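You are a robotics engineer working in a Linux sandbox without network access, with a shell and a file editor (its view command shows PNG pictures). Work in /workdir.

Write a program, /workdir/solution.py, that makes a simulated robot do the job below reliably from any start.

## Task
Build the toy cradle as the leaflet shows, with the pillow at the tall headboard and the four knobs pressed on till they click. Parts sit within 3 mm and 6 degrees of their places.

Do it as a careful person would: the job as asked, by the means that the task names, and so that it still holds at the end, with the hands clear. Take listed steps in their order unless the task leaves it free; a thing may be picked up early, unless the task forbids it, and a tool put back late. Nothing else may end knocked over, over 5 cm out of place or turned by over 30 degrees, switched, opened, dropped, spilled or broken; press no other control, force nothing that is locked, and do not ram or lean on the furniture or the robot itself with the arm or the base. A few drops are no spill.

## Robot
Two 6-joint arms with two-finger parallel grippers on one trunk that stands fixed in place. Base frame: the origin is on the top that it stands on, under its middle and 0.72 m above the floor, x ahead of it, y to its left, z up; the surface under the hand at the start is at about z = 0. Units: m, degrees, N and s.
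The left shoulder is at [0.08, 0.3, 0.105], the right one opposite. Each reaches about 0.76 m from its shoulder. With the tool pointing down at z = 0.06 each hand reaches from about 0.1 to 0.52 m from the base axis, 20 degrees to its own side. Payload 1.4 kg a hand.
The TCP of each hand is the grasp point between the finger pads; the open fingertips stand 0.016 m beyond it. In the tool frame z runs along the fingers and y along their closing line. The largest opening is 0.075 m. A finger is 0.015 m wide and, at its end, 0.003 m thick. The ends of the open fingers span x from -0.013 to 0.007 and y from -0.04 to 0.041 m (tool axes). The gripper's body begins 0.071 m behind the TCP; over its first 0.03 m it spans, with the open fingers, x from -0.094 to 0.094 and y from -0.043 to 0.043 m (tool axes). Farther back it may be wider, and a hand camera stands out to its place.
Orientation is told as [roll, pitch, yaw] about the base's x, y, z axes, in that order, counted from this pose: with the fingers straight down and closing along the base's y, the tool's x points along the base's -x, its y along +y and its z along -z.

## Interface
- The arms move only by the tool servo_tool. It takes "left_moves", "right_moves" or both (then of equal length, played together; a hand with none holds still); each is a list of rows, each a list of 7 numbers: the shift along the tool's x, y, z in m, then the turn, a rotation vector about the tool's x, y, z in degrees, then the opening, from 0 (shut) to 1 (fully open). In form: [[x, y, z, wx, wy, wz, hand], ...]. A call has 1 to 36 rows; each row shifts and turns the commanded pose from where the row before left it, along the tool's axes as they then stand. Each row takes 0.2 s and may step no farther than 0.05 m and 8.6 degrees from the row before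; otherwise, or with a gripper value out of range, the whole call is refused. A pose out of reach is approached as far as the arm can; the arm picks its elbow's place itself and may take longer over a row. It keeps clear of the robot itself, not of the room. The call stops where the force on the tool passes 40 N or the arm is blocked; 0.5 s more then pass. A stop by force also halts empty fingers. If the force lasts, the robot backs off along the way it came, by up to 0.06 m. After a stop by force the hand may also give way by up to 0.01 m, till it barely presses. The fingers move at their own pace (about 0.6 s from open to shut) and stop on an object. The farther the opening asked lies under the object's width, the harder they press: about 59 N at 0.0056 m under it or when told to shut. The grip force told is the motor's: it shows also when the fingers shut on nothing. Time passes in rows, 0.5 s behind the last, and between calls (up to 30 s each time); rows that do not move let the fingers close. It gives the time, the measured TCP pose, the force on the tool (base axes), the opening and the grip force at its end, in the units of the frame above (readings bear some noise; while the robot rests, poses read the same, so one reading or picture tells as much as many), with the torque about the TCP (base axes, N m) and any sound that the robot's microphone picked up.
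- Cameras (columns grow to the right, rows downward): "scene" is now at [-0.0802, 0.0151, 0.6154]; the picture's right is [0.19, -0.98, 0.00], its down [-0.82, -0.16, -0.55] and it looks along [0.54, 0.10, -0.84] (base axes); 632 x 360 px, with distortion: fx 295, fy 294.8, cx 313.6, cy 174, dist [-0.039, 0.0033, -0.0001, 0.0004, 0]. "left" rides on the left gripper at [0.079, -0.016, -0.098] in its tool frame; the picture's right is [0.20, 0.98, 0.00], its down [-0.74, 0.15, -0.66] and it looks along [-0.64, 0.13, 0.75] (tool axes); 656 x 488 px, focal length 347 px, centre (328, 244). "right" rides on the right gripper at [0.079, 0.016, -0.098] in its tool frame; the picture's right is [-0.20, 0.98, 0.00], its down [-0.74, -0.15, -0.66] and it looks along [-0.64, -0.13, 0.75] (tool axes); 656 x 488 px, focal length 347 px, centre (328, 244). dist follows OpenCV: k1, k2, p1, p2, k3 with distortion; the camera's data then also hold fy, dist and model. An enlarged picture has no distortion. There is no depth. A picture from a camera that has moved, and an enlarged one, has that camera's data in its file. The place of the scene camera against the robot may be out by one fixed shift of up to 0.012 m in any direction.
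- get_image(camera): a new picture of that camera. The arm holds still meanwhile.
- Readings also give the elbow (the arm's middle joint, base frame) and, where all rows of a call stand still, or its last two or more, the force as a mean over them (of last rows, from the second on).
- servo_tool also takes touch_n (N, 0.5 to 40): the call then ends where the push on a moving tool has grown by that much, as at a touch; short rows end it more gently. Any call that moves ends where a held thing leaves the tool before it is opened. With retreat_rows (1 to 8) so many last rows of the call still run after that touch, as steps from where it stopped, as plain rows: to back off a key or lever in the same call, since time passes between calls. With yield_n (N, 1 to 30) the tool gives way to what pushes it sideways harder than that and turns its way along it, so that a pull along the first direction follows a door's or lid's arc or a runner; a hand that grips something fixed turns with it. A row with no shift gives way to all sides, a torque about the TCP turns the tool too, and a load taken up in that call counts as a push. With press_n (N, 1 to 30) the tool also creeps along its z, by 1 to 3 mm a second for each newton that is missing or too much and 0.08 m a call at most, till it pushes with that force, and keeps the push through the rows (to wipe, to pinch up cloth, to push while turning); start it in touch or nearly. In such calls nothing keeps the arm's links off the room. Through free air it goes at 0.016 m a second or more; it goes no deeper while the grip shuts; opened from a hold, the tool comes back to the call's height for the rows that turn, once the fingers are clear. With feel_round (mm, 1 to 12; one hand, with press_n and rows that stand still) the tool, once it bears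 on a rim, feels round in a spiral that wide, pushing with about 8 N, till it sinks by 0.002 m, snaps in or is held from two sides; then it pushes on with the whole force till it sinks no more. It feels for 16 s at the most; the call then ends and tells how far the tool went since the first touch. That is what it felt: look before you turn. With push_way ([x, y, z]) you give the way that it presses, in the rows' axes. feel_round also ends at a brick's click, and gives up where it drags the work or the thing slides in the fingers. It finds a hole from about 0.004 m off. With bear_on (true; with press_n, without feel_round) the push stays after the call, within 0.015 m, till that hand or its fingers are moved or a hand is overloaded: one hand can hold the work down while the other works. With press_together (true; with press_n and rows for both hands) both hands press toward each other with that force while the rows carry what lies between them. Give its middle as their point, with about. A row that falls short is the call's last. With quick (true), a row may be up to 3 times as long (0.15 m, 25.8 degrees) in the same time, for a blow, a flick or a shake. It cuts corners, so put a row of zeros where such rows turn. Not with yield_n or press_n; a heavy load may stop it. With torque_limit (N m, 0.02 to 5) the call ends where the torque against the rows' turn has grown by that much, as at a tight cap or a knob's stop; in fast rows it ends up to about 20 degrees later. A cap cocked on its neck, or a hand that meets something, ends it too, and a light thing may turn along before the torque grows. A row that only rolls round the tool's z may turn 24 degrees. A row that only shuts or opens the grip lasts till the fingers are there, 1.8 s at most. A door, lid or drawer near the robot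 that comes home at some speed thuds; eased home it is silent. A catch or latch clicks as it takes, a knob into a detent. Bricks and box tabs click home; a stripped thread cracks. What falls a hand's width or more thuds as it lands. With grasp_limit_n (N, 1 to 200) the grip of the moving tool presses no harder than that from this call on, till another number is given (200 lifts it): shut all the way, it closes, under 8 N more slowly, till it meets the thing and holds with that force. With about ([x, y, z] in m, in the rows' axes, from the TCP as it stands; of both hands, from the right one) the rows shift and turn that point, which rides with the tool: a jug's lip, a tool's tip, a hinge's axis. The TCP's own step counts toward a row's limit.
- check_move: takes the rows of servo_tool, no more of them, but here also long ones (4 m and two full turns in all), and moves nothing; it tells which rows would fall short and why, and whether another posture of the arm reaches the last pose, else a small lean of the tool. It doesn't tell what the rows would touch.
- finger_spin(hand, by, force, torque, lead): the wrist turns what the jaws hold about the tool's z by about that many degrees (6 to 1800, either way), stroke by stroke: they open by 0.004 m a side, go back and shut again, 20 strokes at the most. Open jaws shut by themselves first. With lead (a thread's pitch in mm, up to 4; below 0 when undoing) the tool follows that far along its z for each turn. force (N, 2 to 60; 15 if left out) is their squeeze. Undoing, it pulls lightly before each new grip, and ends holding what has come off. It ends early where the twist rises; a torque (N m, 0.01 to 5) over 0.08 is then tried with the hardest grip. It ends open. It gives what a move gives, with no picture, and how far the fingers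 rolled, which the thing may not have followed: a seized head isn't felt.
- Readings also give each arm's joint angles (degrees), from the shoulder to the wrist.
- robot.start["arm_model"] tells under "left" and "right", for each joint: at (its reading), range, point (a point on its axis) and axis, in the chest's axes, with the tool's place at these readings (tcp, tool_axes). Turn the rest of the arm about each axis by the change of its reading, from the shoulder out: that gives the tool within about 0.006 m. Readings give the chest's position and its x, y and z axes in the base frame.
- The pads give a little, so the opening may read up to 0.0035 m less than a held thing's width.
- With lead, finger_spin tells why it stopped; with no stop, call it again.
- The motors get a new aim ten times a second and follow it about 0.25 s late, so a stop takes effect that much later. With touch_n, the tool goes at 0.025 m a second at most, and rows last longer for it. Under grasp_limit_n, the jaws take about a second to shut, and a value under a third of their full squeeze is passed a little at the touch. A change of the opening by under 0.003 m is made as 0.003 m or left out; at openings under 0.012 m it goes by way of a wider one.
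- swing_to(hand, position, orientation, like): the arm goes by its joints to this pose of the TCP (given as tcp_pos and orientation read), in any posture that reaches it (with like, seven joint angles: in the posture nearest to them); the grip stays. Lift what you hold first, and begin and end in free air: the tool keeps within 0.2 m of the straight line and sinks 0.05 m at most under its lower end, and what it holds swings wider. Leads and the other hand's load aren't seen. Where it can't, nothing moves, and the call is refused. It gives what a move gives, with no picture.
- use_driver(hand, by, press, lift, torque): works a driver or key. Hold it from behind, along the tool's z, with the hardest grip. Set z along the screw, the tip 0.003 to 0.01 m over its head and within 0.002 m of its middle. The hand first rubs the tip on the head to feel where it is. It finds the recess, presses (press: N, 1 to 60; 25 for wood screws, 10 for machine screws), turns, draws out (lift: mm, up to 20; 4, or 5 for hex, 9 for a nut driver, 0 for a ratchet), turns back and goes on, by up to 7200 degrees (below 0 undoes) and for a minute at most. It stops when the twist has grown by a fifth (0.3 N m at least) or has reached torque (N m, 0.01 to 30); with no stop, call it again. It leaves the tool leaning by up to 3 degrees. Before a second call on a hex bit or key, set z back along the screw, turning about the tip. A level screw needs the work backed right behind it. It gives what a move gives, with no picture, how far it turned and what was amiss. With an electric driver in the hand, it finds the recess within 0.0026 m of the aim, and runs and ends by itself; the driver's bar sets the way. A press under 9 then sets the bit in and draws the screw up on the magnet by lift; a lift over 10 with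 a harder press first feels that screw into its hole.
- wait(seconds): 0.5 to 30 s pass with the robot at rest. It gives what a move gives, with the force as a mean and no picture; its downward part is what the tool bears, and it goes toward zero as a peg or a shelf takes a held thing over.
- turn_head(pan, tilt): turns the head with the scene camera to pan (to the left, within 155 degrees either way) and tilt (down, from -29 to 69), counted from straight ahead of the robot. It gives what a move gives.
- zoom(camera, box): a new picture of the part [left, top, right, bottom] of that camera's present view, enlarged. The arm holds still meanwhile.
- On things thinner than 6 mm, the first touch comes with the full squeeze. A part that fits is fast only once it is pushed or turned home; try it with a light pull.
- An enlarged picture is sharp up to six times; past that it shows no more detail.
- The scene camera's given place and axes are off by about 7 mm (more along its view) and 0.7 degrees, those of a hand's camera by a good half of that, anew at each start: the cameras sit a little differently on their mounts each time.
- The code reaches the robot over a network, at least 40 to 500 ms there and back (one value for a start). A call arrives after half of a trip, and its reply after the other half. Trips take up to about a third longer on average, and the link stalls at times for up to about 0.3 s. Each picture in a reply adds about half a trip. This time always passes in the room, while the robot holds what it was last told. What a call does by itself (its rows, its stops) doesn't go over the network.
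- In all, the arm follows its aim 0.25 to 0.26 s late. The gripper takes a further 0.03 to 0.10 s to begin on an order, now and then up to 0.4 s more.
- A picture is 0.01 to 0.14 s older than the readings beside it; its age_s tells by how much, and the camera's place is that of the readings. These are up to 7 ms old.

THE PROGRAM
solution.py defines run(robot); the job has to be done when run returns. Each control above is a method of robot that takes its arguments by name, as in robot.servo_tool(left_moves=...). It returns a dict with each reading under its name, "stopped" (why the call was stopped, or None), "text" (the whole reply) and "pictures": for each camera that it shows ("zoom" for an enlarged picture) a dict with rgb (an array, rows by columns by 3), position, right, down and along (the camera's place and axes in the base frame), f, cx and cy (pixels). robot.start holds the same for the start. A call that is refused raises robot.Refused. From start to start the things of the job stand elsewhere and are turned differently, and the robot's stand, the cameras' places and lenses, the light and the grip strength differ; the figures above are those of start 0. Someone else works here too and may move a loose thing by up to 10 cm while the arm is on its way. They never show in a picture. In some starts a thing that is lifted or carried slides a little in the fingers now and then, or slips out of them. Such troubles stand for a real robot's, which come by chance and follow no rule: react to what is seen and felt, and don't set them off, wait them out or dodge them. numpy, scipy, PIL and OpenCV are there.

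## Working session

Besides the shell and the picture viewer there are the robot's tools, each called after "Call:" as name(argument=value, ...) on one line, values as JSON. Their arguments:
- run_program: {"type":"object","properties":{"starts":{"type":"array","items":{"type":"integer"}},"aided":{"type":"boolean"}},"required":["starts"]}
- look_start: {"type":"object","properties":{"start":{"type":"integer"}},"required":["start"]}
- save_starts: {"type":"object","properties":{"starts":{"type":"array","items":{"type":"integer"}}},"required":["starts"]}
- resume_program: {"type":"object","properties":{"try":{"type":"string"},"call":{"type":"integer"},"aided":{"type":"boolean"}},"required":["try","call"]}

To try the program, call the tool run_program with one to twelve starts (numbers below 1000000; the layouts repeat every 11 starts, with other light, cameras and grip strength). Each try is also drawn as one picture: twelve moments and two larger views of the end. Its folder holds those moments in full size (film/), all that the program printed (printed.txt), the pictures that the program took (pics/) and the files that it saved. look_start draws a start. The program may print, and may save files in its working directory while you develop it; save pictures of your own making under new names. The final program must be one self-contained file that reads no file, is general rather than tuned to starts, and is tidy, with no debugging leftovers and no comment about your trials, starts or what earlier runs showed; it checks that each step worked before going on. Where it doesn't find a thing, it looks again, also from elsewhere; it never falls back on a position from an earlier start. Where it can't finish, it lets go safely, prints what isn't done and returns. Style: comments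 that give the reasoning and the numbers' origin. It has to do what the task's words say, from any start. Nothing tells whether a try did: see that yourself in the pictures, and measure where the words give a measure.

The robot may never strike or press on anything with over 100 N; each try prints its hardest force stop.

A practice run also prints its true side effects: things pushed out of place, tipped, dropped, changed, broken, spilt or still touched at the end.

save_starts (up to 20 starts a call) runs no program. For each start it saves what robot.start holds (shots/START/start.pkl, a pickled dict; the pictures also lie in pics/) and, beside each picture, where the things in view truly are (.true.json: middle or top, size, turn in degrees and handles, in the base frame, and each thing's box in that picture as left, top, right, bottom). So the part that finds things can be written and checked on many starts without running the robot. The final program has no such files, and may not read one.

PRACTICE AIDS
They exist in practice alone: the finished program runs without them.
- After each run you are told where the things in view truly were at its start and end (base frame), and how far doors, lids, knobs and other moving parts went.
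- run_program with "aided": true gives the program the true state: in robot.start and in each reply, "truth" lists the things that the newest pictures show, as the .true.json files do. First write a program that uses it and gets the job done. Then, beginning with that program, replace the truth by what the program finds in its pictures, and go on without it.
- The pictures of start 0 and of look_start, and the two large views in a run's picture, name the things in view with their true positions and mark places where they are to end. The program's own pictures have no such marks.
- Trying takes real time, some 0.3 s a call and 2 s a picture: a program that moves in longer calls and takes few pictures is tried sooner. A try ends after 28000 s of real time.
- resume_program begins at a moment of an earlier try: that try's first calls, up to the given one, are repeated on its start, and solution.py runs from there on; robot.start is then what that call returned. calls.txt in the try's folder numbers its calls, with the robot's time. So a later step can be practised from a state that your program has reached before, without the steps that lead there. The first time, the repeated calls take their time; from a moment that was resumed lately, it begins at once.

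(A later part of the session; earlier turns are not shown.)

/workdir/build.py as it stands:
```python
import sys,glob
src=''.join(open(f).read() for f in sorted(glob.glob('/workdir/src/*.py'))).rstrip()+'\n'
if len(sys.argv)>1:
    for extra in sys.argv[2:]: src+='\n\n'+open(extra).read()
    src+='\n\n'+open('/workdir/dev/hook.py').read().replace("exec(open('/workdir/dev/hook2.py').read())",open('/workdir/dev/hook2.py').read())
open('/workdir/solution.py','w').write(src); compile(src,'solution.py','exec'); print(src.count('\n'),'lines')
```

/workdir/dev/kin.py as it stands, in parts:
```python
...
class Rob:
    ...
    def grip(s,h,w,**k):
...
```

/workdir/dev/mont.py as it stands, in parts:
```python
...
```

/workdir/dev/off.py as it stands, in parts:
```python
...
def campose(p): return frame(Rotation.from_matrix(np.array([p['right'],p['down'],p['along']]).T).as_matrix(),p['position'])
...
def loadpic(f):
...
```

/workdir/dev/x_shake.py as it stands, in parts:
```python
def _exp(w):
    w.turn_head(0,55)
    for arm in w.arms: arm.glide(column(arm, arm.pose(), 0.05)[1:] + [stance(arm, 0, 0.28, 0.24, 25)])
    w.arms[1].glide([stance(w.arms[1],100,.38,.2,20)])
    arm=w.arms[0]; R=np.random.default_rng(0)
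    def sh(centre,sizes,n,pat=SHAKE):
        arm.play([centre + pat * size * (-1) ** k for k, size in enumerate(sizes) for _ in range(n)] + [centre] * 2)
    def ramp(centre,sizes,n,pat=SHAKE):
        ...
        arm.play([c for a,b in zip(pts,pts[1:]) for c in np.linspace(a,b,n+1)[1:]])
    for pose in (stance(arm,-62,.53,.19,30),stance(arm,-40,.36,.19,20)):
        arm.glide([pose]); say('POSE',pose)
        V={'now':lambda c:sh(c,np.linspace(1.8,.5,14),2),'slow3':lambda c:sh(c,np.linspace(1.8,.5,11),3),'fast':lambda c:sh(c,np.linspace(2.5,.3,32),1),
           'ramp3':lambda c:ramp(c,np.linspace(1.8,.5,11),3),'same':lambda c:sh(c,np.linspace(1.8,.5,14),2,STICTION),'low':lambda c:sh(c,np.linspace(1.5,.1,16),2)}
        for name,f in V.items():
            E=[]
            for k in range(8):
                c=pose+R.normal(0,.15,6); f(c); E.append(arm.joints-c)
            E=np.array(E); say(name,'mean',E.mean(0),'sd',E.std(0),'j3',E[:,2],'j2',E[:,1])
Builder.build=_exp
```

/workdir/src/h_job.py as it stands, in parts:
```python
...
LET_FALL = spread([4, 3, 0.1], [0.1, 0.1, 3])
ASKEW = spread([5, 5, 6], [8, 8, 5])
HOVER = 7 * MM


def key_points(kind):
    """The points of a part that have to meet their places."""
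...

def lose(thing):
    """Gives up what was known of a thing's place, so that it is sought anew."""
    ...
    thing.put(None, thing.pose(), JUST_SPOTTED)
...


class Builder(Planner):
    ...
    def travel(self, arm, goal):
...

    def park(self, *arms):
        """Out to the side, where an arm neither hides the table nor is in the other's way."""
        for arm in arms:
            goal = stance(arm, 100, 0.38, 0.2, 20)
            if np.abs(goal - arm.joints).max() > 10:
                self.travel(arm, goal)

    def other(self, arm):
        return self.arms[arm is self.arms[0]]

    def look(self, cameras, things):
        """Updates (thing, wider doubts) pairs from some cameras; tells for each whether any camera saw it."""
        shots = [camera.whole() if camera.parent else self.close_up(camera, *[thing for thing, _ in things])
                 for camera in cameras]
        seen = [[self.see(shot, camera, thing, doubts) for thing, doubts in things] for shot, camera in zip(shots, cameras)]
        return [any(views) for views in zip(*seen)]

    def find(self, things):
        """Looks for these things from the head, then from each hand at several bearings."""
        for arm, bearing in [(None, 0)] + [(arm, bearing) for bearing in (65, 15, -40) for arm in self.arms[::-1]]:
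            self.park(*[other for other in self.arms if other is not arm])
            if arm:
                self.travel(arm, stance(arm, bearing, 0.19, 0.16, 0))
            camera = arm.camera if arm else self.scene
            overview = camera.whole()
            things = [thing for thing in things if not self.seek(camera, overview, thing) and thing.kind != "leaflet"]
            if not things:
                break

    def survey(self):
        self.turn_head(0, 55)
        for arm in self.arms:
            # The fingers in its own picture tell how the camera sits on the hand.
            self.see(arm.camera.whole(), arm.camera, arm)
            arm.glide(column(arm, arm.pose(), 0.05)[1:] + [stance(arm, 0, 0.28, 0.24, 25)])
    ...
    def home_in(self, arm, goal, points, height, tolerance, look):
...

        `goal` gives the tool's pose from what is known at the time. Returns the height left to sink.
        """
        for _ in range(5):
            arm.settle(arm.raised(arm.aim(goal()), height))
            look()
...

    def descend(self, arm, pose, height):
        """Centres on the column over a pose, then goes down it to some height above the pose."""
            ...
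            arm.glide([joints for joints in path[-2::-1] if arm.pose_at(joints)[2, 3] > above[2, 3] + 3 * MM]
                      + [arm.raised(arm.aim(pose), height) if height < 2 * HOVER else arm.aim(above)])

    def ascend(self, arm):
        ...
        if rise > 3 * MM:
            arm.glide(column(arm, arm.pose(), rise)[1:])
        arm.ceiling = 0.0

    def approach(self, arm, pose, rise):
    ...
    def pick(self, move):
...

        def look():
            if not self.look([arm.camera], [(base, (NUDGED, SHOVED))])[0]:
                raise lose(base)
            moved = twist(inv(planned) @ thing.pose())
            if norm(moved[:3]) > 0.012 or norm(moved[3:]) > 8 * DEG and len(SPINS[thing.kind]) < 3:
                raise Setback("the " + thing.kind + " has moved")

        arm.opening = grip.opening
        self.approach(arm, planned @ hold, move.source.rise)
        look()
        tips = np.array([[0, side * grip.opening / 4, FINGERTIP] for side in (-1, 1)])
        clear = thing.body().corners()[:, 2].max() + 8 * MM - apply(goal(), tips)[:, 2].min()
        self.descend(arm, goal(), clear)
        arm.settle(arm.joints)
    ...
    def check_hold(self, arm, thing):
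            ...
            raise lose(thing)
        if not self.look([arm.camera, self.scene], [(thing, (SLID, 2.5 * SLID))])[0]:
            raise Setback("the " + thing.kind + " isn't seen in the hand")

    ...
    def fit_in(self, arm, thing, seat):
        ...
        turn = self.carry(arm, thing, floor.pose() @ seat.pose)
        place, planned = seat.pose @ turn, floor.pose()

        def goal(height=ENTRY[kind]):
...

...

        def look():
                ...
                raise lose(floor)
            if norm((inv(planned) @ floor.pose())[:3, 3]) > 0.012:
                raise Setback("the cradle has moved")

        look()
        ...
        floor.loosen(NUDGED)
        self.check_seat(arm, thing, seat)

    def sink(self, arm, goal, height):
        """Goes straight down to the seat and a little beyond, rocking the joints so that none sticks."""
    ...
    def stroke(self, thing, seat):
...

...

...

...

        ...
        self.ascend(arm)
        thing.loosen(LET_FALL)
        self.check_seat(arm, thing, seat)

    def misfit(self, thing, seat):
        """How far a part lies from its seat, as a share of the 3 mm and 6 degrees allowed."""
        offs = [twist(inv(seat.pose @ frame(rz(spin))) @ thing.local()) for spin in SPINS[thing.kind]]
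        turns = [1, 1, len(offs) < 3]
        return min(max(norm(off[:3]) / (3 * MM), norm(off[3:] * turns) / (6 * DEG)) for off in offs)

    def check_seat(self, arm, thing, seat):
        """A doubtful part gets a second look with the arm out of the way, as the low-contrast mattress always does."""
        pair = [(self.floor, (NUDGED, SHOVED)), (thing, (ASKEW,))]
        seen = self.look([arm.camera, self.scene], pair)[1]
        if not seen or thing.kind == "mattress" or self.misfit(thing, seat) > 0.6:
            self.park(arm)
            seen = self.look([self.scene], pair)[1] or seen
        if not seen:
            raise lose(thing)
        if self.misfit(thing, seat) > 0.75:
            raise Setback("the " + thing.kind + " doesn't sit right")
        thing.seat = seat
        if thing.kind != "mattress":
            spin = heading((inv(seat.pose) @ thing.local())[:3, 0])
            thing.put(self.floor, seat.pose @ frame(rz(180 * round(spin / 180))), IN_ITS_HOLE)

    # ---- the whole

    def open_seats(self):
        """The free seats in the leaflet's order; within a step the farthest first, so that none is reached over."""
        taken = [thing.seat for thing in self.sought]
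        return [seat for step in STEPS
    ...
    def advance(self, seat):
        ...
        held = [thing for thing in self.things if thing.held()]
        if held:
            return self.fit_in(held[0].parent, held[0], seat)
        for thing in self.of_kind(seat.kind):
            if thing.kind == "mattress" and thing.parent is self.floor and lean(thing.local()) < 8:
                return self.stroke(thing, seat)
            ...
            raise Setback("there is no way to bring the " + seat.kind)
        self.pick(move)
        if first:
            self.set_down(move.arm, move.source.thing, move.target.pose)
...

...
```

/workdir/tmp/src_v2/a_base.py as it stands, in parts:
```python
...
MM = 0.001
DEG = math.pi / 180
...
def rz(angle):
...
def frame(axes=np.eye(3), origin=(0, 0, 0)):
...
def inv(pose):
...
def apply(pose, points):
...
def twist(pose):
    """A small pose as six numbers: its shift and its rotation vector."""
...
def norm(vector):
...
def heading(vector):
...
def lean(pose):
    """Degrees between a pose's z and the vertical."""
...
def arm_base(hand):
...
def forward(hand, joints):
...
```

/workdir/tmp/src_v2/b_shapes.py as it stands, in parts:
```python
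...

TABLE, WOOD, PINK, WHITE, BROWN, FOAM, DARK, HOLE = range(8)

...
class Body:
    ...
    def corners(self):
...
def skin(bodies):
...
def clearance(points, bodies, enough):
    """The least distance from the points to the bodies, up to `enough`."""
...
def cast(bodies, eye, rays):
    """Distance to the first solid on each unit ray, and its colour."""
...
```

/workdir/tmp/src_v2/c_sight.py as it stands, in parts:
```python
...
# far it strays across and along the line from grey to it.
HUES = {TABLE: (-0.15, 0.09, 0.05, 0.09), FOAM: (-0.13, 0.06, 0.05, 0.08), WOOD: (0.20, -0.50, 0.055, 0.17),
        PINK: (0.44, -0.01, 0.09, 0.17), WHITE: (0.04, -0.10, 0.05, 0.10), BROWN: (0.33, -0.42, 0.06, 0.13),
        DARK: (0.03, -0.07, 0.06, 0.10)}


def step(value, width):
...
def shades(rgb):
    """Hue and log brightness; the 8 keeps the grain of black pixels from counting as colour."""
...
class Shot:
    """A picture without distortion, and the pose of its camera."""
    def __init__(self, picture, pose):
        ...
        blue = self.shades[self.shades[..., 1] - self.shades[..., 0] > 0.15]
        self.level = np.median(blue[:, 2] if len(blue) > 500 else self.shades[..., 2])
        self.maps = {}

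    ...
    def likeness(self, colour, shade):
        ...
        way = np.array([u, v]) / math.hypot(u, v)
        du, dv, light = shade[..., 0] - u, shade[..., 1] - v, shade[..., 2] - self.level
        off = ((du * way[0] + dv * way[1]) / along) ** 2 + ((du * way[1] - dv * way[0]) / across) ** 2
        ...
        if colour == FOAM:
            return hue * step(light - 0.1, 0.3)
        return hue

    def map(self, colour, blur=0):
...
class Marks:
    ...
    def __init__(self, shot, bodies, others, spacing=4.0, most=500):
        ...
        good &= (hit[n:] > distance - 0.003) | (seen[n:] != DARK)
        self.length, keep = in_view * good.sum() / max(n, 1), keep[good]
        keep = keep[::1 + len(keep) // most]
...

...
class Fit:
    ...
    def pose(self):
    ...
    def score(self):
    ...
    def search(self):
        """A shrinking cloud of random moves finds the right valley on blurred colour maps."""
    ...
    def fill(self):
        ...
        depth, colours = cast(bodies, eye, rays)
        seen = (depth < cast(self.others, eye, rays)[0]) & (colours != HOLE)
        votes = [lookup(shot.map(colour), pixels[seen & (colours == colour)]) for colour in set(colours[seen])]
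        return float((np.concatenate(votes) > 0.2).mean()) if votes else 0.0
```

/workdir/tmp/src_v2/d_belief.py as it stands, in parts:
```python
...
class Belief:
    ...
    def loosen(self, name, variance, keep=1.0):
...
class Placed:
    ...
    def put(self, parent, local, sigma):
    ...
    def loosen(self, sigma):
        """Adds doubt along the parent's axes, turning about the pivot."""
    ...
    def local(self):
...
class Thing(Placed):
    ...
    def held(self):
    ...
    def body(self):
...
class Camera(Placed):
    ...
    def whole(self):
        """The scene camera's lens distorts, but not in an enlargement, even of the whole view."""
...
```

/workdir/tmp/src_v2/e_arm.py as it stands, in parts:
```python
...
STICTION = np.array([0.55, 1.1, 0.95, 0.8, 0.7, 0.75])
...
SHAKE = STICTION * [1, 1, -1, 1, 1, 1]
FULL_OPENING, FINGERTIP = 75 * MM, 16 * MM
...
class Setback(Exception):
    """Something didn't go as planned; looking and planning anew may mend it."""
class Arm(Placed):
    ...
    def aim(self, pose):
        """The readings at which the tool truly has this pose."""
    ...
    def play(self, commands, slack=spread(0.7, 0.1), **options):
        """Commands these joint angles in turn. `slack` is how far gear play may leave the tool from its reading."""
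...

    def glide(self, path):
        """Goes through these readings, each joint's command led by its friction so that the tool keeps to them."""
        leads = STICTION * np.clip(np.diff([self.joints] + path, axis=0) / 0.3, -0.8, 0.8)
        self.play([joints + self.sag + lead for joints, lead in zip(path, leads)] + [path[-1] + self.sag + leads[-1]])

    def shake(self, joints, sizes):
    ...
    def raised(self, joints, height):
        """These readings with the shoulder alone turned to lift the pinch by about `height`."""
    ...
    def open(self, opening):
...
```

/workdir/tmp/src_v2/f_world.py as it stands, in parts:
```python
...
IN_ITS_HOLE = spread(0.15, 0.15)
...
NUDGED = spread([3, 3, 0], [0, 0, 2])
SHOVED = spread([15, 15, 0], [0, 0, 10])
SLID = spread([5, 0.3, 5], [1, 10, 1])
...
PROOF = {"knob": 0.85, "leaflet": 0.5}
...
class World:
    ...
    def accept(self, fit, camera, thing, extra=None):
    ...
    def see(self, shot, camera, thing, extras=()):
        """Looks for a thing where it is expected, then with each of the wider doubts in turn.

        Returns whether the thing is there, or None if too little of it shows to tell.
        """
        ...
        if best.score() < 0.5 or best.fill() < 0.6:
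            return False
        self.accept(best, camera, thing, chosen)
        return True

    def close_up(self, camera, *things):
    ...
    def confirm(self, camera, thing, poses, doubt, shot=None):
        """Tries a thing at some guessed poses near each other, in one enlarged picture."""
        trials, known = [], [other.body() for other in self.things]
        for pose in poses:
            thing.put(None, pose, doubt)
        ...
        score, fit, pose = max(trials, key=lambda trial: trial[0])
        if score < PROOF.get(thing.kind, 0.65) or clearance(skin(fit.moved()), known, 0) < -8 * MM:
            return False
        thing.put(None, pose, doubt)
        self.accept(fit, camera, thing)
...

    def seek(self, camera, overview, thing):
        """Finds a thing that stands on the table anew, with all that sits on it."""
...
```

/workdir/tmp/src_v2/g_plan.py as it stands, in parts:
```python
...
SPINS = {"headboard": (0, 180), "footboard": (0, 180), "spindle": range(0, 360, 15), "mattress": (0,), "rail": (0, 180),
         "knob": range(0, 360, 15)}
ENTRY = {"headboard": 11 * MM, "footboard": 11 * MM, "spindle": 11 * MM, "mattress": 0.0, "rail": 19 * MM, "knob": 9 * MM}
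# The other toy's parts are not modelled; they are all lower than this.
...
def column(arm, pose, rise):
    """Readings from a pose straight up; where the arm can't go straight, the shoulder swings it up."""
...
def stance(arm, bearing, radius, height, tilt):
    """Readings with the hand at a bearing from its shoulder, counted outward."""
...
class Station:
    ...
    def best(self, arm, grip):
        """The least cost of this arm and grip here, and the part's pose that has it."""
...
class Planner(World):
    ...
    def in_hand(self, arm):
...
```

```bash
cd /workdir && python3 - <<'E'
s=open('dev/x_shake.py').read()
s=s.replace("for pose in (stance(arm,-62,.53,.19,30),stance(arm,-40,.36,.19,20)):\n        arm.glide([pose])","for pose in (np.array([72.8,36.9,55.8,60.2,82.1,-16.8]),):\n        arm.glide([arm.raised(pose,.1),pose])")
s=s.replace("'same':lambda c:sh(c,np.linspace(1.8,.5,14),2,STICTION),","'big':lambda c:sh(c,np.linspace(2.4,.7,16),2),'j3only':lambda c:(sh(c,np.linspace(1.8,.5,8),2,SHAKE*[1,1,0,1,1,1]),sh(c,np.linspace(1.8,.5,14),2,SHAKE*[0,0,1,0,0,0])),'ramp2':lambda c:ramp(c,np.linspace(1.8,.5,16),2),")
s=s.replace("range(8)","range(10)").replace("'j2',E[:,1])","'radial sd %.2f'%np.std([norm(apply(forward(arm.hand,pose+e),[0,0,.08])[:2]-arm_base(arm.hand)[:2])*1000 for e in E]))")
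open('dev/x_shake.py','w').write(s)
E
python3 build.py dev dev/x_shake.py
```

```text
1806 lines
```

Call:
run_program(starts=[1], aided=true)

```text
start 1: the program ran to its end; ended at 640 s after 96 calls; force stops 0; side effects: none; picture: runs/025_start1/film.png
truly, at the start (base frame, m): cradle floor middle [0.273, -0.191, 0.018], turned 0.0 degrees; headboard middle [0.206, 0.078, 0.054], turned -122.0 degrees; footboard middle [0.179, 0.036, 0.053], turned -122.0 degrees; spindle middle [0.127, 0.01, 0.048], turned -122.0 degrees; spindle middle [0.177, -0.023, 0.048], turned -122.0 degrees; spindle middle [0.102, -0.029, 0.048], turned -122.0 degrees; spindle middle [0.152, -0.061, 0.048], turned -122.0 degrees; cradle mattress middle [0.59, -0.474, 0.013], turned -7.0 degrees; cradle rail middle [0.415, -0.138, 0.005], turned 97.0 degrees; cradle rail middle [0.262, -0.396, 0.005], turned 9.0 degrees; cradle knob middle [0.337, -0.343, 0.012], turned -24.0 degrees; cradle knob middle [0.391, -0.42, 0.012], turned 62.0 degrees; cradle knob middle [0.306, -0.533, 0.012], turned 37.0 degrees; steel weight middle [0.388, 0.28, 0.025], turned -90.0 degrees; steel weight middle [0.388, 0.32, 0.025], turned -90.0 degrees; voice drum middle [0.388, 0.235, 0.025], turned -90.0 degrees
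truly, at the end (base frame, m): cradle floor middle [0.273, -0.191, 0.018], turned 0.0 degrees; headboard middle [0.206, 0.078, 0.054], turned -122.0 degrees; footboard middle [0.179, 0.036, 0.053], turned -122.0 degrees; spindle middle [0.127, 0.01, 0.048], turned -122.0 degrees; spindle middle [0.177, -0.023, 0.048], turned -122.0 degrees; spindle middle [0.102, -0.029, 0.048], turned -122.0 degrees; spindle middle [0.152, -0.061, 0.048], turned -122.0 degrees; cradle mattress middle [0.59, -0.474, 0.013], turned -7.0 degrees; cradle rail middle [0.262, -0.396, 0.005], turned 9.0 degrees; cradle knob middle [0.391, -0.42, 0.012], turned 62.0 degrees; cradle knob middle [0.306, -0.533, 0.012], turned 37.0 degrees; cradle knob middle [0.262, -0.483, 0.012], turned -95.0 degrees; peg holder middle [0.167, 0.018, 0.008], turned -122.0 degrees; leaflet middle [0.577, -0.128, 0.133], turned -88.0 degrees; soother middle [0.388, 0.19, 0.015], turned -90.0 degrees
```

```bash
cd /workdir && cut -c1-250 runs/025_start1/log.txt
```

```text
   6 POSE [ 72.8  36.9  55.8  60.2  82.1 -16.8]
  16 now mean [0.02 0.21 0.08 0.06 0.07 0.09] sd [0.08 0.19 0.28 0.2  0.08 0.09] j3 [-0.1   0.49  0.61 -0.32  0.08 -0.1  -0.18  0.21  0.12 -0.02] radial sd 0.91
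  26 slow3 mean [0.02 0.29 0.13 0.09 0.13 0.11] sd [0.07 0.23 0.44 0.26 0.08 0.1 ] j3 [ 0.52  0.34  0.38 -0.44 -0.13  0.28 -0.3   0.97  0.15 -0.47] radial sd 1.08
  36 fast mean [ 0.29  0.16  0.39 -0.06  0.38  0.31] sd [0.12 0.16 0.29 0.22 0.12 0.13] j3 [ 0.29  0.37 -0.14  0.16  0.87  0.49  0.74  0.32  0.13  0.64] radial sd 0.80
  46 ramp3 mean [ 0.29 -0.02  0.52 -0.36  0.34  0.43] sd [0.05 0.22 0.46 0.34 0.06 0.09] j3 [-0.16  0.04  0.11  0.41  0.52  0.43  1.22  0.96  1.26  0.45] radial sd 1.01
  56 big mean [ 0.26 -0.63  1.68 -1.05  0.32  0.34] sd [0.07 0.22 0.33 0.2  0.07 0.09] j3 [1.37 1.69 1.21 2.26 1.5  1.6  1.63 2.1  1.4  2.01] radial sd 0.68
  76 j3only mean [ 0.33 -0.9   1.94 -1.2   0.37  0.33] sd [0.06 0.24 0.38 0.2  0.08 0.14] j3 [1.13 2.09 1.65 2.08 1.5  2.31 2.09 2.23 2.43 1.92] radial sd 1.65
  86 ramp2 mean [ 0.36 -1.18  2.68 -1.49  0.26  0.43] sd [0.07 0.13 0.25 0.1  0.05 0.06] j3 [3.19 2.69 2.4  2.48 2.79 2.74 2.37 2.55 2.63 3.01] radial sd 0.76
  96 low mean [ 0.43 -1.35  2.91 -1.55  0.24  0.41] sd [0.06 0.21 0.32 0.18 0.07 0.09] j3 [2.84 3.11 3.41 3.17 2.76 3.29 2.62 2.94 2.7  2.3 ] radial sd 0.83
  96 END clock 639.7 cpu 1
```

```bash
cd /workdir && ls runs/023_start9/pics | tail -40 | grep -v json | tr '\n' ' '; cat > dev/t8.py <<'E'
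exec(open('/workdir/dev/off.py').read()); exec(open('/workdir/dev/st.py').read())
fs=sorted(glob.glob('/workdir/runs/023_start9/pics/*_right.png'))
p=loadpic(fs[-1][:-4]); s=Shot(p,campose(p)); print(fs[-1],s.level)
for name,(u,v) in dict(foam=(150,100),foam2=(80,90),table=(400,60),table2=(250,160),floor=(350,250),pillow=(290,80)).items(): print(name,s.shades[v-3:v+3,u-3:u+3].mean((0,1)))
cv2.imwrite('/workdir/tmp/m.png',np.hstack([p['rgb'][:,:,::-1]]+[cv2.cvtColor((s.map(c)*255).astype(np.uint8),cv2.COLOR_GRAY2BGR) for c in (FOAM,WHITE)]))
E
python3 dev/t8.py
```

```text
309_zoom.png 311_zoom.png 314_right.png 318_zoom.png 319_zoom.png 320_zoom.png 322_right.png 327_zoom.png 328_zoom.png 329_zoom.png 331_right.png 335_zoom.png 336_zoom.png 337_zoom.png 340_right.png 344_zoom.png 345_zoom.png 346_zoom.png 348_right.png 353_right.png /workdir/runs/023_start9/pics/353_right.png 4.7265406
foam [-0.09  0.02  4.65]
foam2 [-0.06 -0.01  4.62]
table [-0.09  0.01  4.52]
table2 [-0.03 -0.02  5.06]
floor [ 0.2  -0.35  4.72]
pillow [-0.13  0.08  4.72]
```

View /workdir/tmp/m.png

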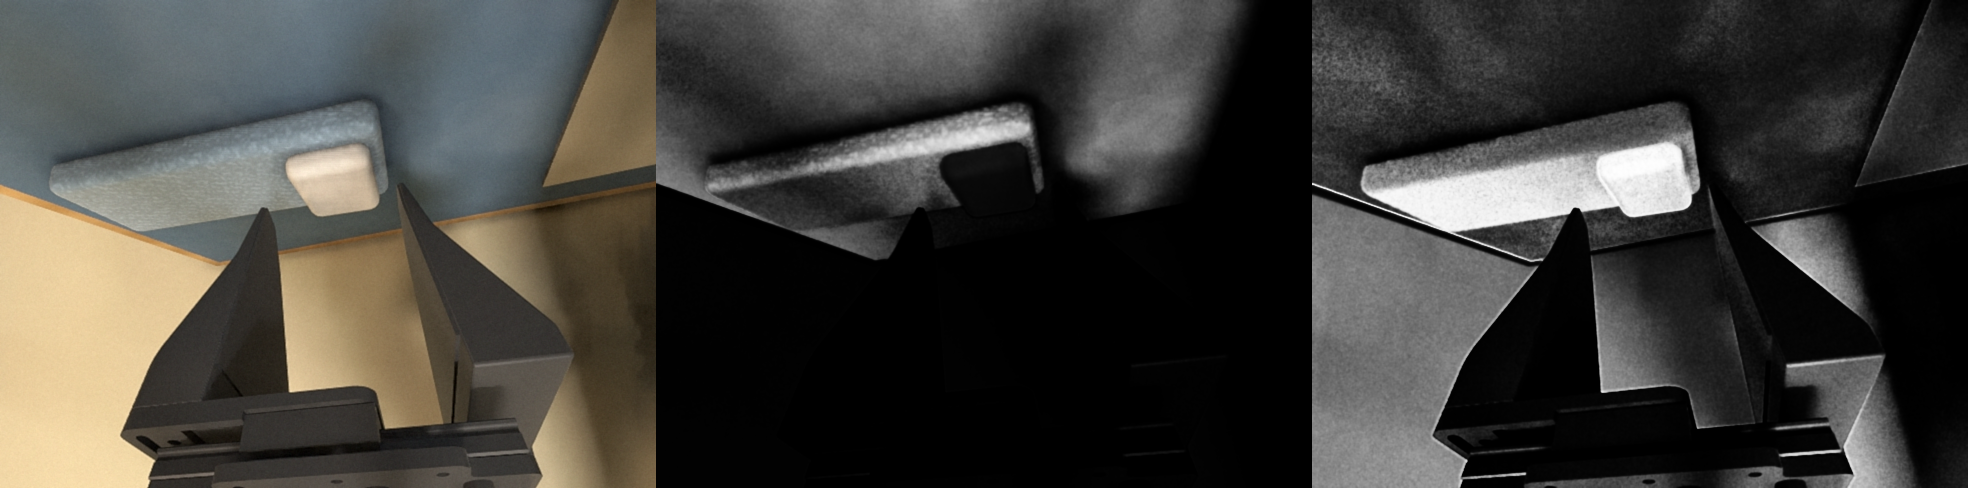

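```bash
cd /workdir && cat > dev/t9.py <<'E'
exec(open('/workdir/dev/off.py').read()); exec(open('/workdir/dev/st.py').read())
# pictures nearest to fits of the mattress
import re,os
def picof(run,call):
    # the picture taken by a given call number
    L=open('/workdir/runs/%s/calls.txt'%run).read().split('\n'); n=sum(1 for l in L[:call] if l.split()[2] in('zoom','get_image'))
    fs=sorted(glob.glob('/workdir/runs/%s/pics/*.png'%run)); return fs,n
out=[]
F=['023_start9/pics/353_right','023_start9/pics/348_right']
for run in ('023_start1','023_start2','023_start5'):
    fs=sorted(glob.glob('/workdir/runs/%s/pics/*.png'%run)); print(run,len(fs),fs[:3],fs[-3:])
E
python3 dev/t9.py; cat runs/023_start1/pics/$(ls runs/023_start1/pics | grep json | tail -1); ls runs/023_start1/pics | grep png | tr '\n' ' ' | cut -c1-600
```

```text
023_start1 253 ['/workdir/runs/023_start1/pics/000_left.png', '/workdir/runs/023_start1/pics/000_right.png', '/workdir/runs/023_start1/pics/000_scene.png'] ['/workdir/runs/023_start1/pics/667_right.png', '/workdir/runs/023_start1/pics/668_zoom.png', '/workdir/runs/023_start1/pics/670_right.png']
023_start2 247 ['/workdir/runs/023_start2/pics/000_left.png', '/workdir/runs/023_start2/pics/000_right.png', '/workdir/runs/023_start2/pics/000_scene.png'] ['/workdir/runs/023_start2/pics/725_zoom.png', '/workdir/runs/023_start2/pics/742_right.png', '/workdir/runs/023_start2/pics/743_zoom.png']
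023_start5 155 ['/workdir/runs/023_start5/pics/000_left.png', '/workdir/runs/023_start5/pics/000_right.png', '/workdir/runs/023_start5/pics/000_scene.png'] ['/workdir/runs/023_start5/pics/410_zoom.png', '/workdir/runs/023_start5/pics/413_zoom.png', '/workdir/runs/023_start5/pics/416_zoom.png']
{"position": [0.2326, -0.3151, 0.2336], "right": [0.3252, 0.9447, 0.043], "down": [0.4336, -0.1894, 0.8811], "along": [0.8404, -0.2679, -0.4711], "f": 347.0, "cx": 328.0, "cy": 244.0, "age_s": 0.04}000_left.png 000_right.png 000_scene.png 002_scene.png 003_left.png 005_right.png 011_zoom.png 012_zoom.png 013_zoom.png 014_zoom.png 016_zoom.png 017_zoom.png 018_zoom.png 019_zoom.png 020_zoom.png 022_zoom.png 025_left.png 031_left.png 037_left.png 044_left.png 045_zoom.png 047_left.png 048_zoom.png 054_left.png 055_zoom.png 058_left.png 059_zoom.png 062_left.png 063_zoom.png 066_left.png 067_zoom.png 070_left.png 071_zoom.png 079_left.png 080_zoom.png 082_left.png 084_zoom.png 086_left.png 087_zoom.png 090_left.png 091_zoom.png 093_left.png 094_zoom.png 103_left.png 104_zoom.png 106_left.pn
```

```bash
cd /workdir && df -h . | tail -1; du -sh runs; cat > dev/t9.py <<'E'
exec(open('/workdir/dev/off.py').read()); exec(open('/workdir/dev/st.py').read())
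F=['023_start9/pics/348_right','023_start1/pics/013_zoom','023_start5/pics/413_zoom','023_start1/pics/000_scene']
import re
for run,ns in (('023_start1',(315,319,350,354)),('023_start5',(222,258)),('023_start2',()),):
    F+=['%s/fits/%03d'%(run,n) for n in ns]
out=[]
for f in F:
    f='/workdir/runs/'+f; rgb=cv2.imread(f+('.jpg' if 'fits' in f else '.png'))[:,:,::-1]
    s=Shot(dict(rgb=rgb,f=300,cx=1,cy=1),np.eye(4)); sh=s.shades
    blue=sh[sh[...,1]-sh[...,0]>0.15]; way=np.array([1.5,-1.5,1]); ref=np.median(blue@way)
    u,v,across,along=(-0.10,0.03,0.06,0.10); w=np.array([-0.8,0.6])
    du,dv=sh[...,0]-u,sh[...,1]-v; off=((du*w[0]+dv*w[1])/along)**2+((du*w[1]-dv*w[0])/across)**2
    new=1/(1+(off/3)**2)*step(sh@way-ref-0.15,0.3)
    im=np.hstack([rgb[:,:,::-1]]+[cv2.cvtColor((m*255).astype(np.uint8),cv2.COLOR_GRAY2BGR) for m in (s.map(FOAM),new)])
    out.append(cv2.resize(im,(990,230),interpolation=cv2.INTER_AREA))
cv2.imwrite('/workdir/tmp/m.png',np.vstack([np.hstack(out[i:i+2]) for i in range(0,len(out),2)]))
E
python3 dev/t9.py
```

```text
/dev/vda        252G  2.5G   79G   3% /
1015M	runs
```

View /workdir/tmp/m.png

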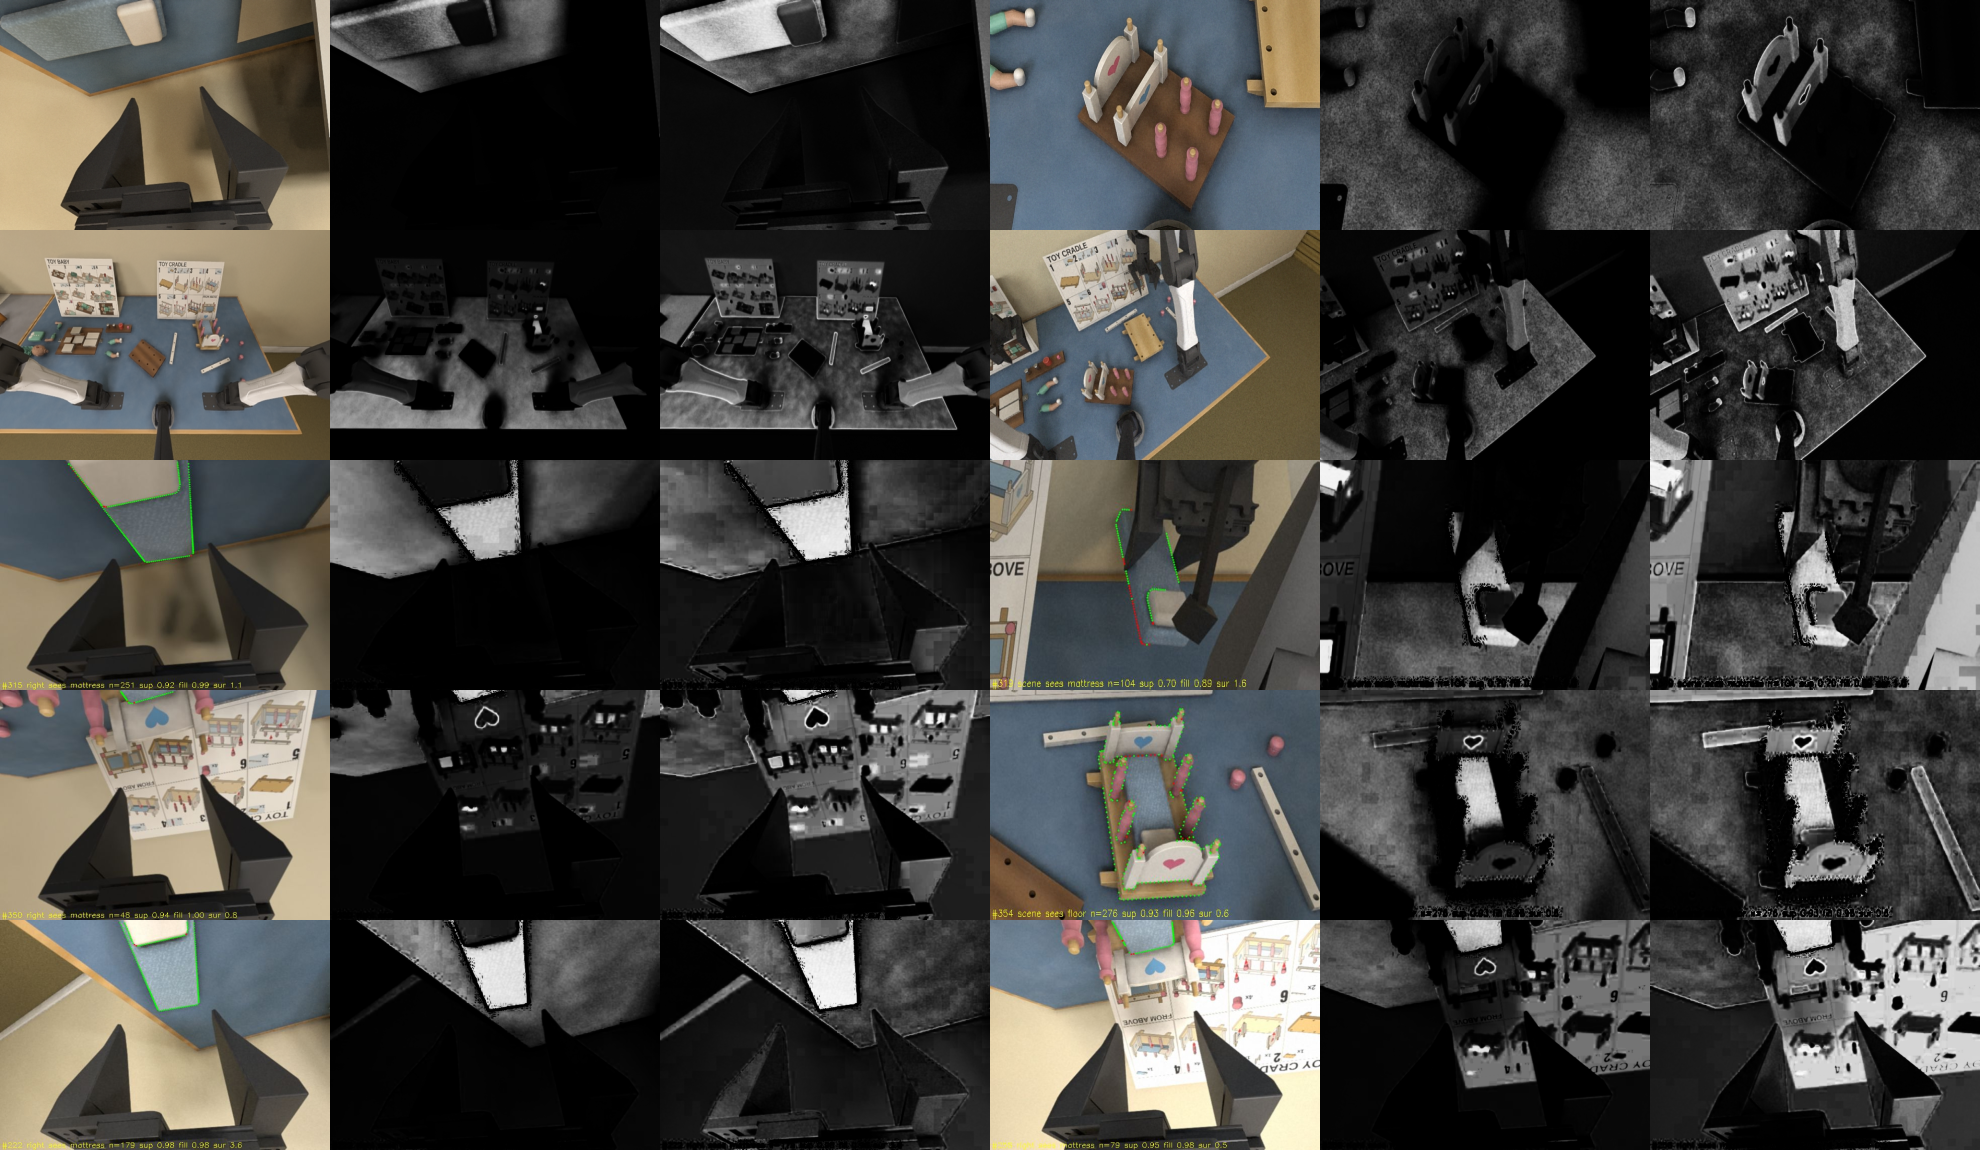

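```bash
cd /workdir && grep -h "seek" runs/023_start5/log.txt | cut -c1-80 | tail -4; python3 - <<'E'
import re,glob
for f in sorted(glob.glob('runs/023_start*/log.txt'))+glob.glob('runs/02[012]_start0/log.txt'):
    L=open(f).read().split('\n'); out=[]; fit=False
    for i,l in enumerate(L):
        if ' FIT ' in l: fit=l.split()[2][0]
        if ' PICK ' in l: fit=False
        if fit and 'home_in' in l and 'hold' in l and fit!='m':
            left=float(l.split()[3]); m=[float(x) for x in re.search(r'miss \[(.*?)\]',l).group(1).split()]; n=int(re.search(r' n (\d+)',l).group(1))
            w=[x for x in L[i:i+4] if 'went' in x]
            if w: went=float(w[0].split()[4]); out.append('%s%.1f/%d%s'%(fit,max((m[k]**2+m[k+1]**2)**.5 for k in range(0,len(m),2)),n,'' if went-left>3 else '*(%.1f)'%(went-left)))
    print(f[5:15],' '.join(out))
E
```

```text
  16 seek knob True (340.1 -488.8 -0.0 yaw 0.1 lean 0.0)
  17 seek knob True (357.3 -400.1 -0.0 yaw 0.8 lean 0.0)
  23 seek knob False (256.0 285.0 0.0 yaw 0.0 lean 0.0)
  26 seek knob True (349.5 -480.4 0.0 yaw 1.2 lean 0.0)
023_start1 h2.5/5*(0.9) h2.7/5*(0.5) h0.8/5*(1.6) h2.2/5*(0.7) h1.9/5*(1.3) h1.3/5 f1.0/5 s0.2/3 s1.2/5 s0.1/5 s0.5/2 r0.3/4 r1.3/5
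023_start2 h0.4/3 f0.4/5 s0.4/2 s0.3/3 s0.3/3 s0.4/3 r0.1/2 r0.3/4 k0.5/3 k0.4/2 k0.3/3*(1.7) k0.5/5 k0.3/2
023_start5 h0.5/3 f0.7/5*(2.1) f0.2/4 s0.3/2 s1.3/5 s0.3/4 s0.4/2
023_start9 h1.1/5 f0.3/3 s0.1/2 s0.4/2 s0.5/5 s0.4/2
020_start0 
021_start0 
022_start0 r0.4/2 r0.5/2 k0.4/2 k0.2/1 k0.2/2 k0.2/3
```

```bash
cd /workdir && python3 - <<'E'
import re
def sub(f,a,b,n=1):
    s=open('src/'+f).read(); assert s.count(a)>=1,(f,a); assert n==0 or s.count(a)==n,(f,a,s.count(a)); open('src/'+f,'w').write(s.replace(a,b))
# --- foam cue
sub('b_shapes.py',"TABLE, WOOD, PINK, WHITE, BROWN, FOAM, DARK, HOLE = range(8)","TABLE, WOOD, PINK, WHITE, BROWN, FOAM, BLUISH, DARK, HOLE = range(9)")
sub('c_sight.py','''HUES = {TABLE: (-0.15, 0.09, 0.05, 0.09), FOAM: (-0.13, 0.06, 0.05, 0.08), WOOD: (0.20, -0.50, 0.055, 0.17),
        PINK: (0.44, -0.01, 0.09, 0.17), WHITE: (0.04, -0.10, 0.05, 0.10), BROWN: (0.33, -0.42, 0.06, 0.13),
        DARK: (0.03, -0.07, 0.06, 0.10)}
''','''HUES = {TABLE: (-0.15, 0.09, 0.05, 0.09), FOAM: (-0.12, 0.05, 0.055, 0.09), WOOD: (0.20, -0.50, 0.055, 0.17),
        PINK: (0.44, -0.01, 0.09, 0.17), WHITE: (0.04, -0.10, 0.05, 0.10), BROWN: (0.33, -0.42, 0.06, 0.13),
        DARK: (0.03, -0.07, 0.06, 0.10), BLUISH: (-0.12, 0.05, 0.055, 0.09)}
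# The mattress has nearly the hue of the table's top, but is brighter or less blue, whatever the light.
PALENESS = np.array([1.5, -1.5, 1], np.float32)
''')
sub('c_sight.py','''        self.level = np.median(blue[:, 2] if len(blue) > 500 else self.shades[..., 2])
''','''        self.top = np.median(blue, axis=0) if len(blue) > 500 else np.r_[HUES[TABLE][:2], np.median(self.shades[..., 2])]
''')
sub('c_sight.py',"shade[..., 2] - self.level","shade[..., 2] - self.top[2]")
sub('c_sight.py',"return hue * step(light - 0.1, 0.3)","return hue * step((shade - self.top) @ PALENESS - 0.15, 0.3)")
sub('c_sight.py','''        self.length, keep = in_view''','''        # Against anything but the top, foam is told by its hue alone, which also holds in the shade.
        colours[keep[(own == FOAM) & (seen[n:] != TABLE)]] = BLUISH
        self.length, keep = in_view''')
sub('c_sight.py','''        seen = (depth < cast(self.others, eye, rays)[0]) & (colours != HOLE)
''','''        seen = (depth < cast(self.others, eye, rays)[0]) & (colours != HOLE)
        colours[colours == FOAM] = BLUISH
''')
# --- slow columns
sub('e_arm.py','''    def glide(self, path):
        """Goes through these readings, each joint's command led by its friction so that the tool keeps to them."""
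        leads = STICTION * np.clip(np.diff([self.joints] + path, axis=0) / 0.3, -0.8, 0.8)
        self.play([joints + self.sag + lead for joints, lead in zip(path, leads)] + [path[-1] + self.sag + leads[-1]])
''','''    def glide(self, path, pace=90.0):
        """Goes through these readings, each joint's command led by its friction so that the tool keeps to them.

        The joints trail unequally, the more the faster they turn; `pace` limits their degrees a row.
        """
        commands = []
        for start, end in zip([self.joints] + path, path):
            lead = STICTION * np.clip((end - start) / 0.3, -0.8, 0.8)
            commands += list(np.linspace(start, end, 2 + int(np.abs(end - start).max() / pace))[1:] + self.sag + lead)
        self.play(commands + commands[-1:])
''')
sub('h_job.py',"HOVER = 7 * MM\n","HOVER = 7 * MM\n# Among the parts the joints turn by at most this many degrees a row, which is about 20 mm a second.\nCREEP = 1.0\n")
sub('h_job.py',"if height < 2 * HOVER else arm.aim(above)])","if height < 2 * HOVER else arm.aim(above)], CREEP)")
sub('h_job.py',"arm.glide(column(arm, arm.pose(), rise)[1:])\n        arm.ceiling","arm.glide(column(arm, arm.pose(), rise)[1:], CREEP)\n        arm.ceiling")
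# --- home_in
sub('h_job.py','''Returns the height left to sink.
        """
        for _ in range(5):''','''Returns the height left to sink.
        Each settling scatters anew, by over a millimetre at long reach, so the tolerance widens with each try.
        """
        for tolerance in np.minimum(tolerance + 0.12 * MM * np.arange(12), tolerance + 0.8 * MM):''')
E
grep -n "level" src/*.py
```

```text
src/b_shapes.py:85:    """A finger, a wedge with its pad in the tool's plane y = 0: levels of (z, far x, inner y, outer y)."""
src/b_shapes.py:86:    levels = [(16, -5, 0, 2.7), (-11, -29, 0, 7.55), (-36, -55, 2, 18), (-44, -64, 2, 22), (-68, -96, 2, 24)]
src/b_shapes.py:87:    return [Solid([[x, side * y, z] for z, far, inner, outer in levels[k:k + 2] for x in (5.5, far)
src/e_arm.py:38:        """True less read angles; shoulder, elbow and wrist bend with the level length of what they carry."""
```

```bash
cd /workdir && cat > dev/ed.py <<'E'
def sub(f,a,b,n=1):
    p='/workdir/src/'+f if '/' not in f else '/workdir/'+f
    s=open(p).read(); assert s.count(a)>=1,(f,'missing',a[:60]); assert n==0 or s.count(a)==n,(f,a[:60],s.count(a)); open(p,'w').write(s.replace(a,b))
def redo(f,name,text):
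    """replace a whole method or function"""
    import re
    p='/workdir/src/'+f; s=open(p).read(); m=list(re.finditer(r'^( *)(def|class) %s\b'%name,s,re.M)); assert len(m)==1,(name,len(m)); m=m[0]; ind=len(m.group(1))
    rest=s[m.end():]; e=re.search(r'\n\n+(?= {0,%d}\S)'%ind,rest); end=m.end()+e.start()+1 if e else len(s)
    open(p,'w').write(s[:m.start()]+text.strip('\n')+'\n'*bool(text)+s[end:])
E
python3 - <<'E'
exec(open('dev/ed.py').read())
sub('f_world.py','Returns whether the thing is there, or None if too little of it shows to tell.',"Returns how well it matches, 0 if it isn't there, or None if too little of it shows to tell.")
sub('f_world.py','''            return False
        self.accept(best, camera, thing, chosen)
        return True''','''            return 0.0
        self.accept(best, camera, thing, chosen)
        return best.score()''')
sub('f_world.py','''        trials, known = [], [other.body() for other in self.things]
''','''        trials = []
''')
sub('f_world.py','''        if score < PROOF.get(thing.kind, 0.65) or clearance(skin(fit.moved()), known, 0) < -8 * MM:
            return False
''','''        # It can't lie within a known thing, nor be a known one of its kind seen again.
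        if score < PROOF.get(thing.kind, 0.65) or any(
                clearance(skin(fit.moved()), [other.body()], 0) < (-3 if other.kind == thing.kind else -8) * MM
                for other in self.things):
            return False
''')
redo('h_job.py','park','''
    def park(self, *arms):
        """Out to the side, where an arm neither hides the table nor is in the other's way; with a load, over the table."""
        for arm in arms:
            goal = stance(arm, 65, 0.26, 0.2, 20) if self.in_hand(arm) else stance(arm, 100, 0.38, 0.2, 20)
            if np.abs(goal - arm.joints).max() > 10:
                self.travel(arm, goal)
''')
redo('h_job.py','look','''
    def look(self, cameras, things):
        """Updates (thing, wider doubts) pairs from some cameras, the nearest first; gives each one's best match.

        Once a thing has matched well, a poorer view is no reason to doubt its place.
        """
        matches = [None] * len(things)
        for camera in cameras:
            shot = camera.whole() if camera.parent else self.close_up(camera, *[thing for thing, _ in things])
            for k, (thing, doubts) in enumerate(things):
                match = self.see(shot, camera, thing, doubts if (matches[k] or 0) < 0.85 else ())
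                matches[k] = matches[k] if match is None else max(match, matches[k] or 0)
        return matches
''')
redo('h_job.py','find','''
    def find(self, things):
        """Looks for these things from the head, then also from each hand at several bearings."""
        for arm, bearing in [(None, 0)] + [(arm, bearing) for bearing in (65, 15, -40) for arm in self.arms[::-1]]:
            self.park(*[other for other in self.arms if other is not arm])
            if arm:
                self.travel(arm, stance(arm, bearing, 0.19, 0.16, 0))
            for camera in [self.scene] + ([arm.camera] if arm else []):
                overview = camera.whole()
                # Known things in view show how far the camera is off, so that none is taken for a new one.
                for known in self.things:
                    if known.parent is None and known.kind != "leaflet":
                        self.see(overview, camera, known)
                things = [thing for thing in things if not self.seek(camera, overview, thing) and thing.kind != "leaflet"]
                if not things:
                    return
''')
sub('h_job.py','''        def look():
            if not self.look([arm.camera], [(base, (NUDGED, SHOVED))])[0]:
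                raise lose(base)
            moved = twist(inv(planned) @ thing.pose())
            if norm(moved[:3]) > 0.012 or norm(moved[3:]) > 8 * DEG and len(SPINS[thing.kind]) < 3:
                raise Setback("the " + thing.kind + " has moved")

        arm.opening = grip.opening
        self.approach(arm, planned @ hold, move.source.rise)
        look()
        tips = np.array([[0, side * grip.opening / 4, FINGERTIP] for side in (-1, 1)])
        clear = thing.body().corners()[:, 2].max() + 8 * MM - apply(goal(), tips)[:, 2].min()
''','''        def look(needed=True):
            seen = self.look([arm.camera], [(base, (NUDGED, SHOVED))])[0]
            if needed and not seen:
                raise lose(base)
            if differs(thing, planned, thing.pose(), 12, 8):
                raise Setback("the " + thing.kind + " has moved")
            return seen

        tips = np.array([[0, side * grip.opening / 4, FINGERTIP] for side in (-1, 1)])
        clear = thing.body().corners()[:, 2].max() + 8 * MM - apply(goal(), tips)[:, 2].min()
        arm.opening = grip.opening
        self.approach(arm, planned @ hold, move.source.rise)
        # From high up, a part may lie at the picture's edge.
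        if not look(needed=False):
            self.descend(arm, goal(), (move.source.rise + clear) / 2)
            look()
''')
sub('h_job.py','''def lose(thing):''','''def differs(thing, before, now, mm, degrees):
    """Whether two poses of a thing lie farther apart than this; a turned part may spin as it likes."""
    change = twist(inv(before) @ now)
    return norm(change[:3]) > mm * MM or norm(change[3:] * [1, 1, thing.kind not in TURNED]) > degrees * DEG


def lose(thing):''')
sub('g_plan.py','''ENTRY = {''','''TURNED = ("spindle", "knob")
ENTRY = {''')
sub('h_job.py','''        place, planned = seat.pose @ turn, floor.pose()
''','''        place, planned, held = seat.pose @ turn, floor.pose(), thing.local()
''')
sub('h_job.py','''            if norm((inv(planned) @ floor.pose())[:3, 3]) > 0.012:
                raise Setback("the cradle has moved")
''','''            if differs(floor, planned, floor.pose(), 12, 6):
                raise Setback("the cradle has moved")
            # The way down was only checked for the part as it was held then.
            if part_seen == 0 or differs(thing, held, thing.local(), 5, 4):
                raise Setback("the " + kind + " has slid in the fingers")
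''')
sub('h_job.py',"[(thing, (SLID, 2.5 * SLID))])[0]:\n            raise Setback(\"the \" + thing.kind + \" isn't seen","[(thing, (SLID, 2.5 * SLID, 4 * SLID))])[0]:\n            raise Setback(\"the \" + thing.kind + \" isn't seen")
sub('h_job.py',"turns = [1, 1, len(offs) < 3]","turns = [1, 1, thing.kind not in TURNED]")
sub('h_job.py','''        thing.loosen(LET_FALL)
        self.check_seat''','''        thing.put(self.floor, seat.pose, LET_FALL)
        self.check_seat''')
redo('h_job.py','check_seat','''
    def check_seat(self, arm, thing, seat):
        """A doubtful part gets a second look with the arm out of the way.

        So does the mattress, whose shaded sides would let it pass for askew; that is tried only if it isn't seen flat.
        """
        floor, mattress = (self.floor, (NUDGED, SHOVED)), thing.kind == "mattress"
        pair = [floor, (thing, () if mattress else (ASKEW,))]
        seen = self.look([arm.camera, self.scene], pair)[1]
        if not seen or mattress or self.misfit(thing, seat) > 0.6:
            self.park(arm)
            seen = self.look([self.scene], pair)[1] or self.look([self.scene], [floor, (thing, (ASKEW, 2 * ASKEW))])[1] or seen
        if not seen:
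            raise lose(thing)
        if self.misfit(thing, seat) > 0.75:
            raise Setback("the " + thing.kind + " doesn't sit right")
        thing.seat = seat
        if not mattress:
            spin = heading((inv(seat.pose) @ thing.local())[:3, 0])
            thing.put(self.floor, seat.pose @ frame(rz(180 * round(spin / 180))), IN_ITS_HOLE)
''')
sub('h_job.py','''        if held:
            return self.fit_in''','''        if held:
            self.check_hold(held[0].parent, held[0])
            return self.fit_in''')
sub('h_job.py',"thing.parent is self.floor and lean(thing.local()) < 8:","thing.parent is self.floor:")
sub('h_job.py','''        self.pick(move)
        if first:''','''        # Should this go wrong, another way gets its turn.
        self.tried[seat, move.arm, move.grip] = self.tried.get((seat, move.arm, move.grip), 0) + 1
        self.pick(move)
        if first:''')
E
grep -n "tried" src/*.py
```

```text
src/b_shapes.py:162:        Edges are tried against solids both ways round, as a peg can pierce a face between its edges.Traceback (most recent call last):
  File "<stdin>", line 27, in <module>
  File "<string>", line 7, in redo
AssertionError: ('look', 4)
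```

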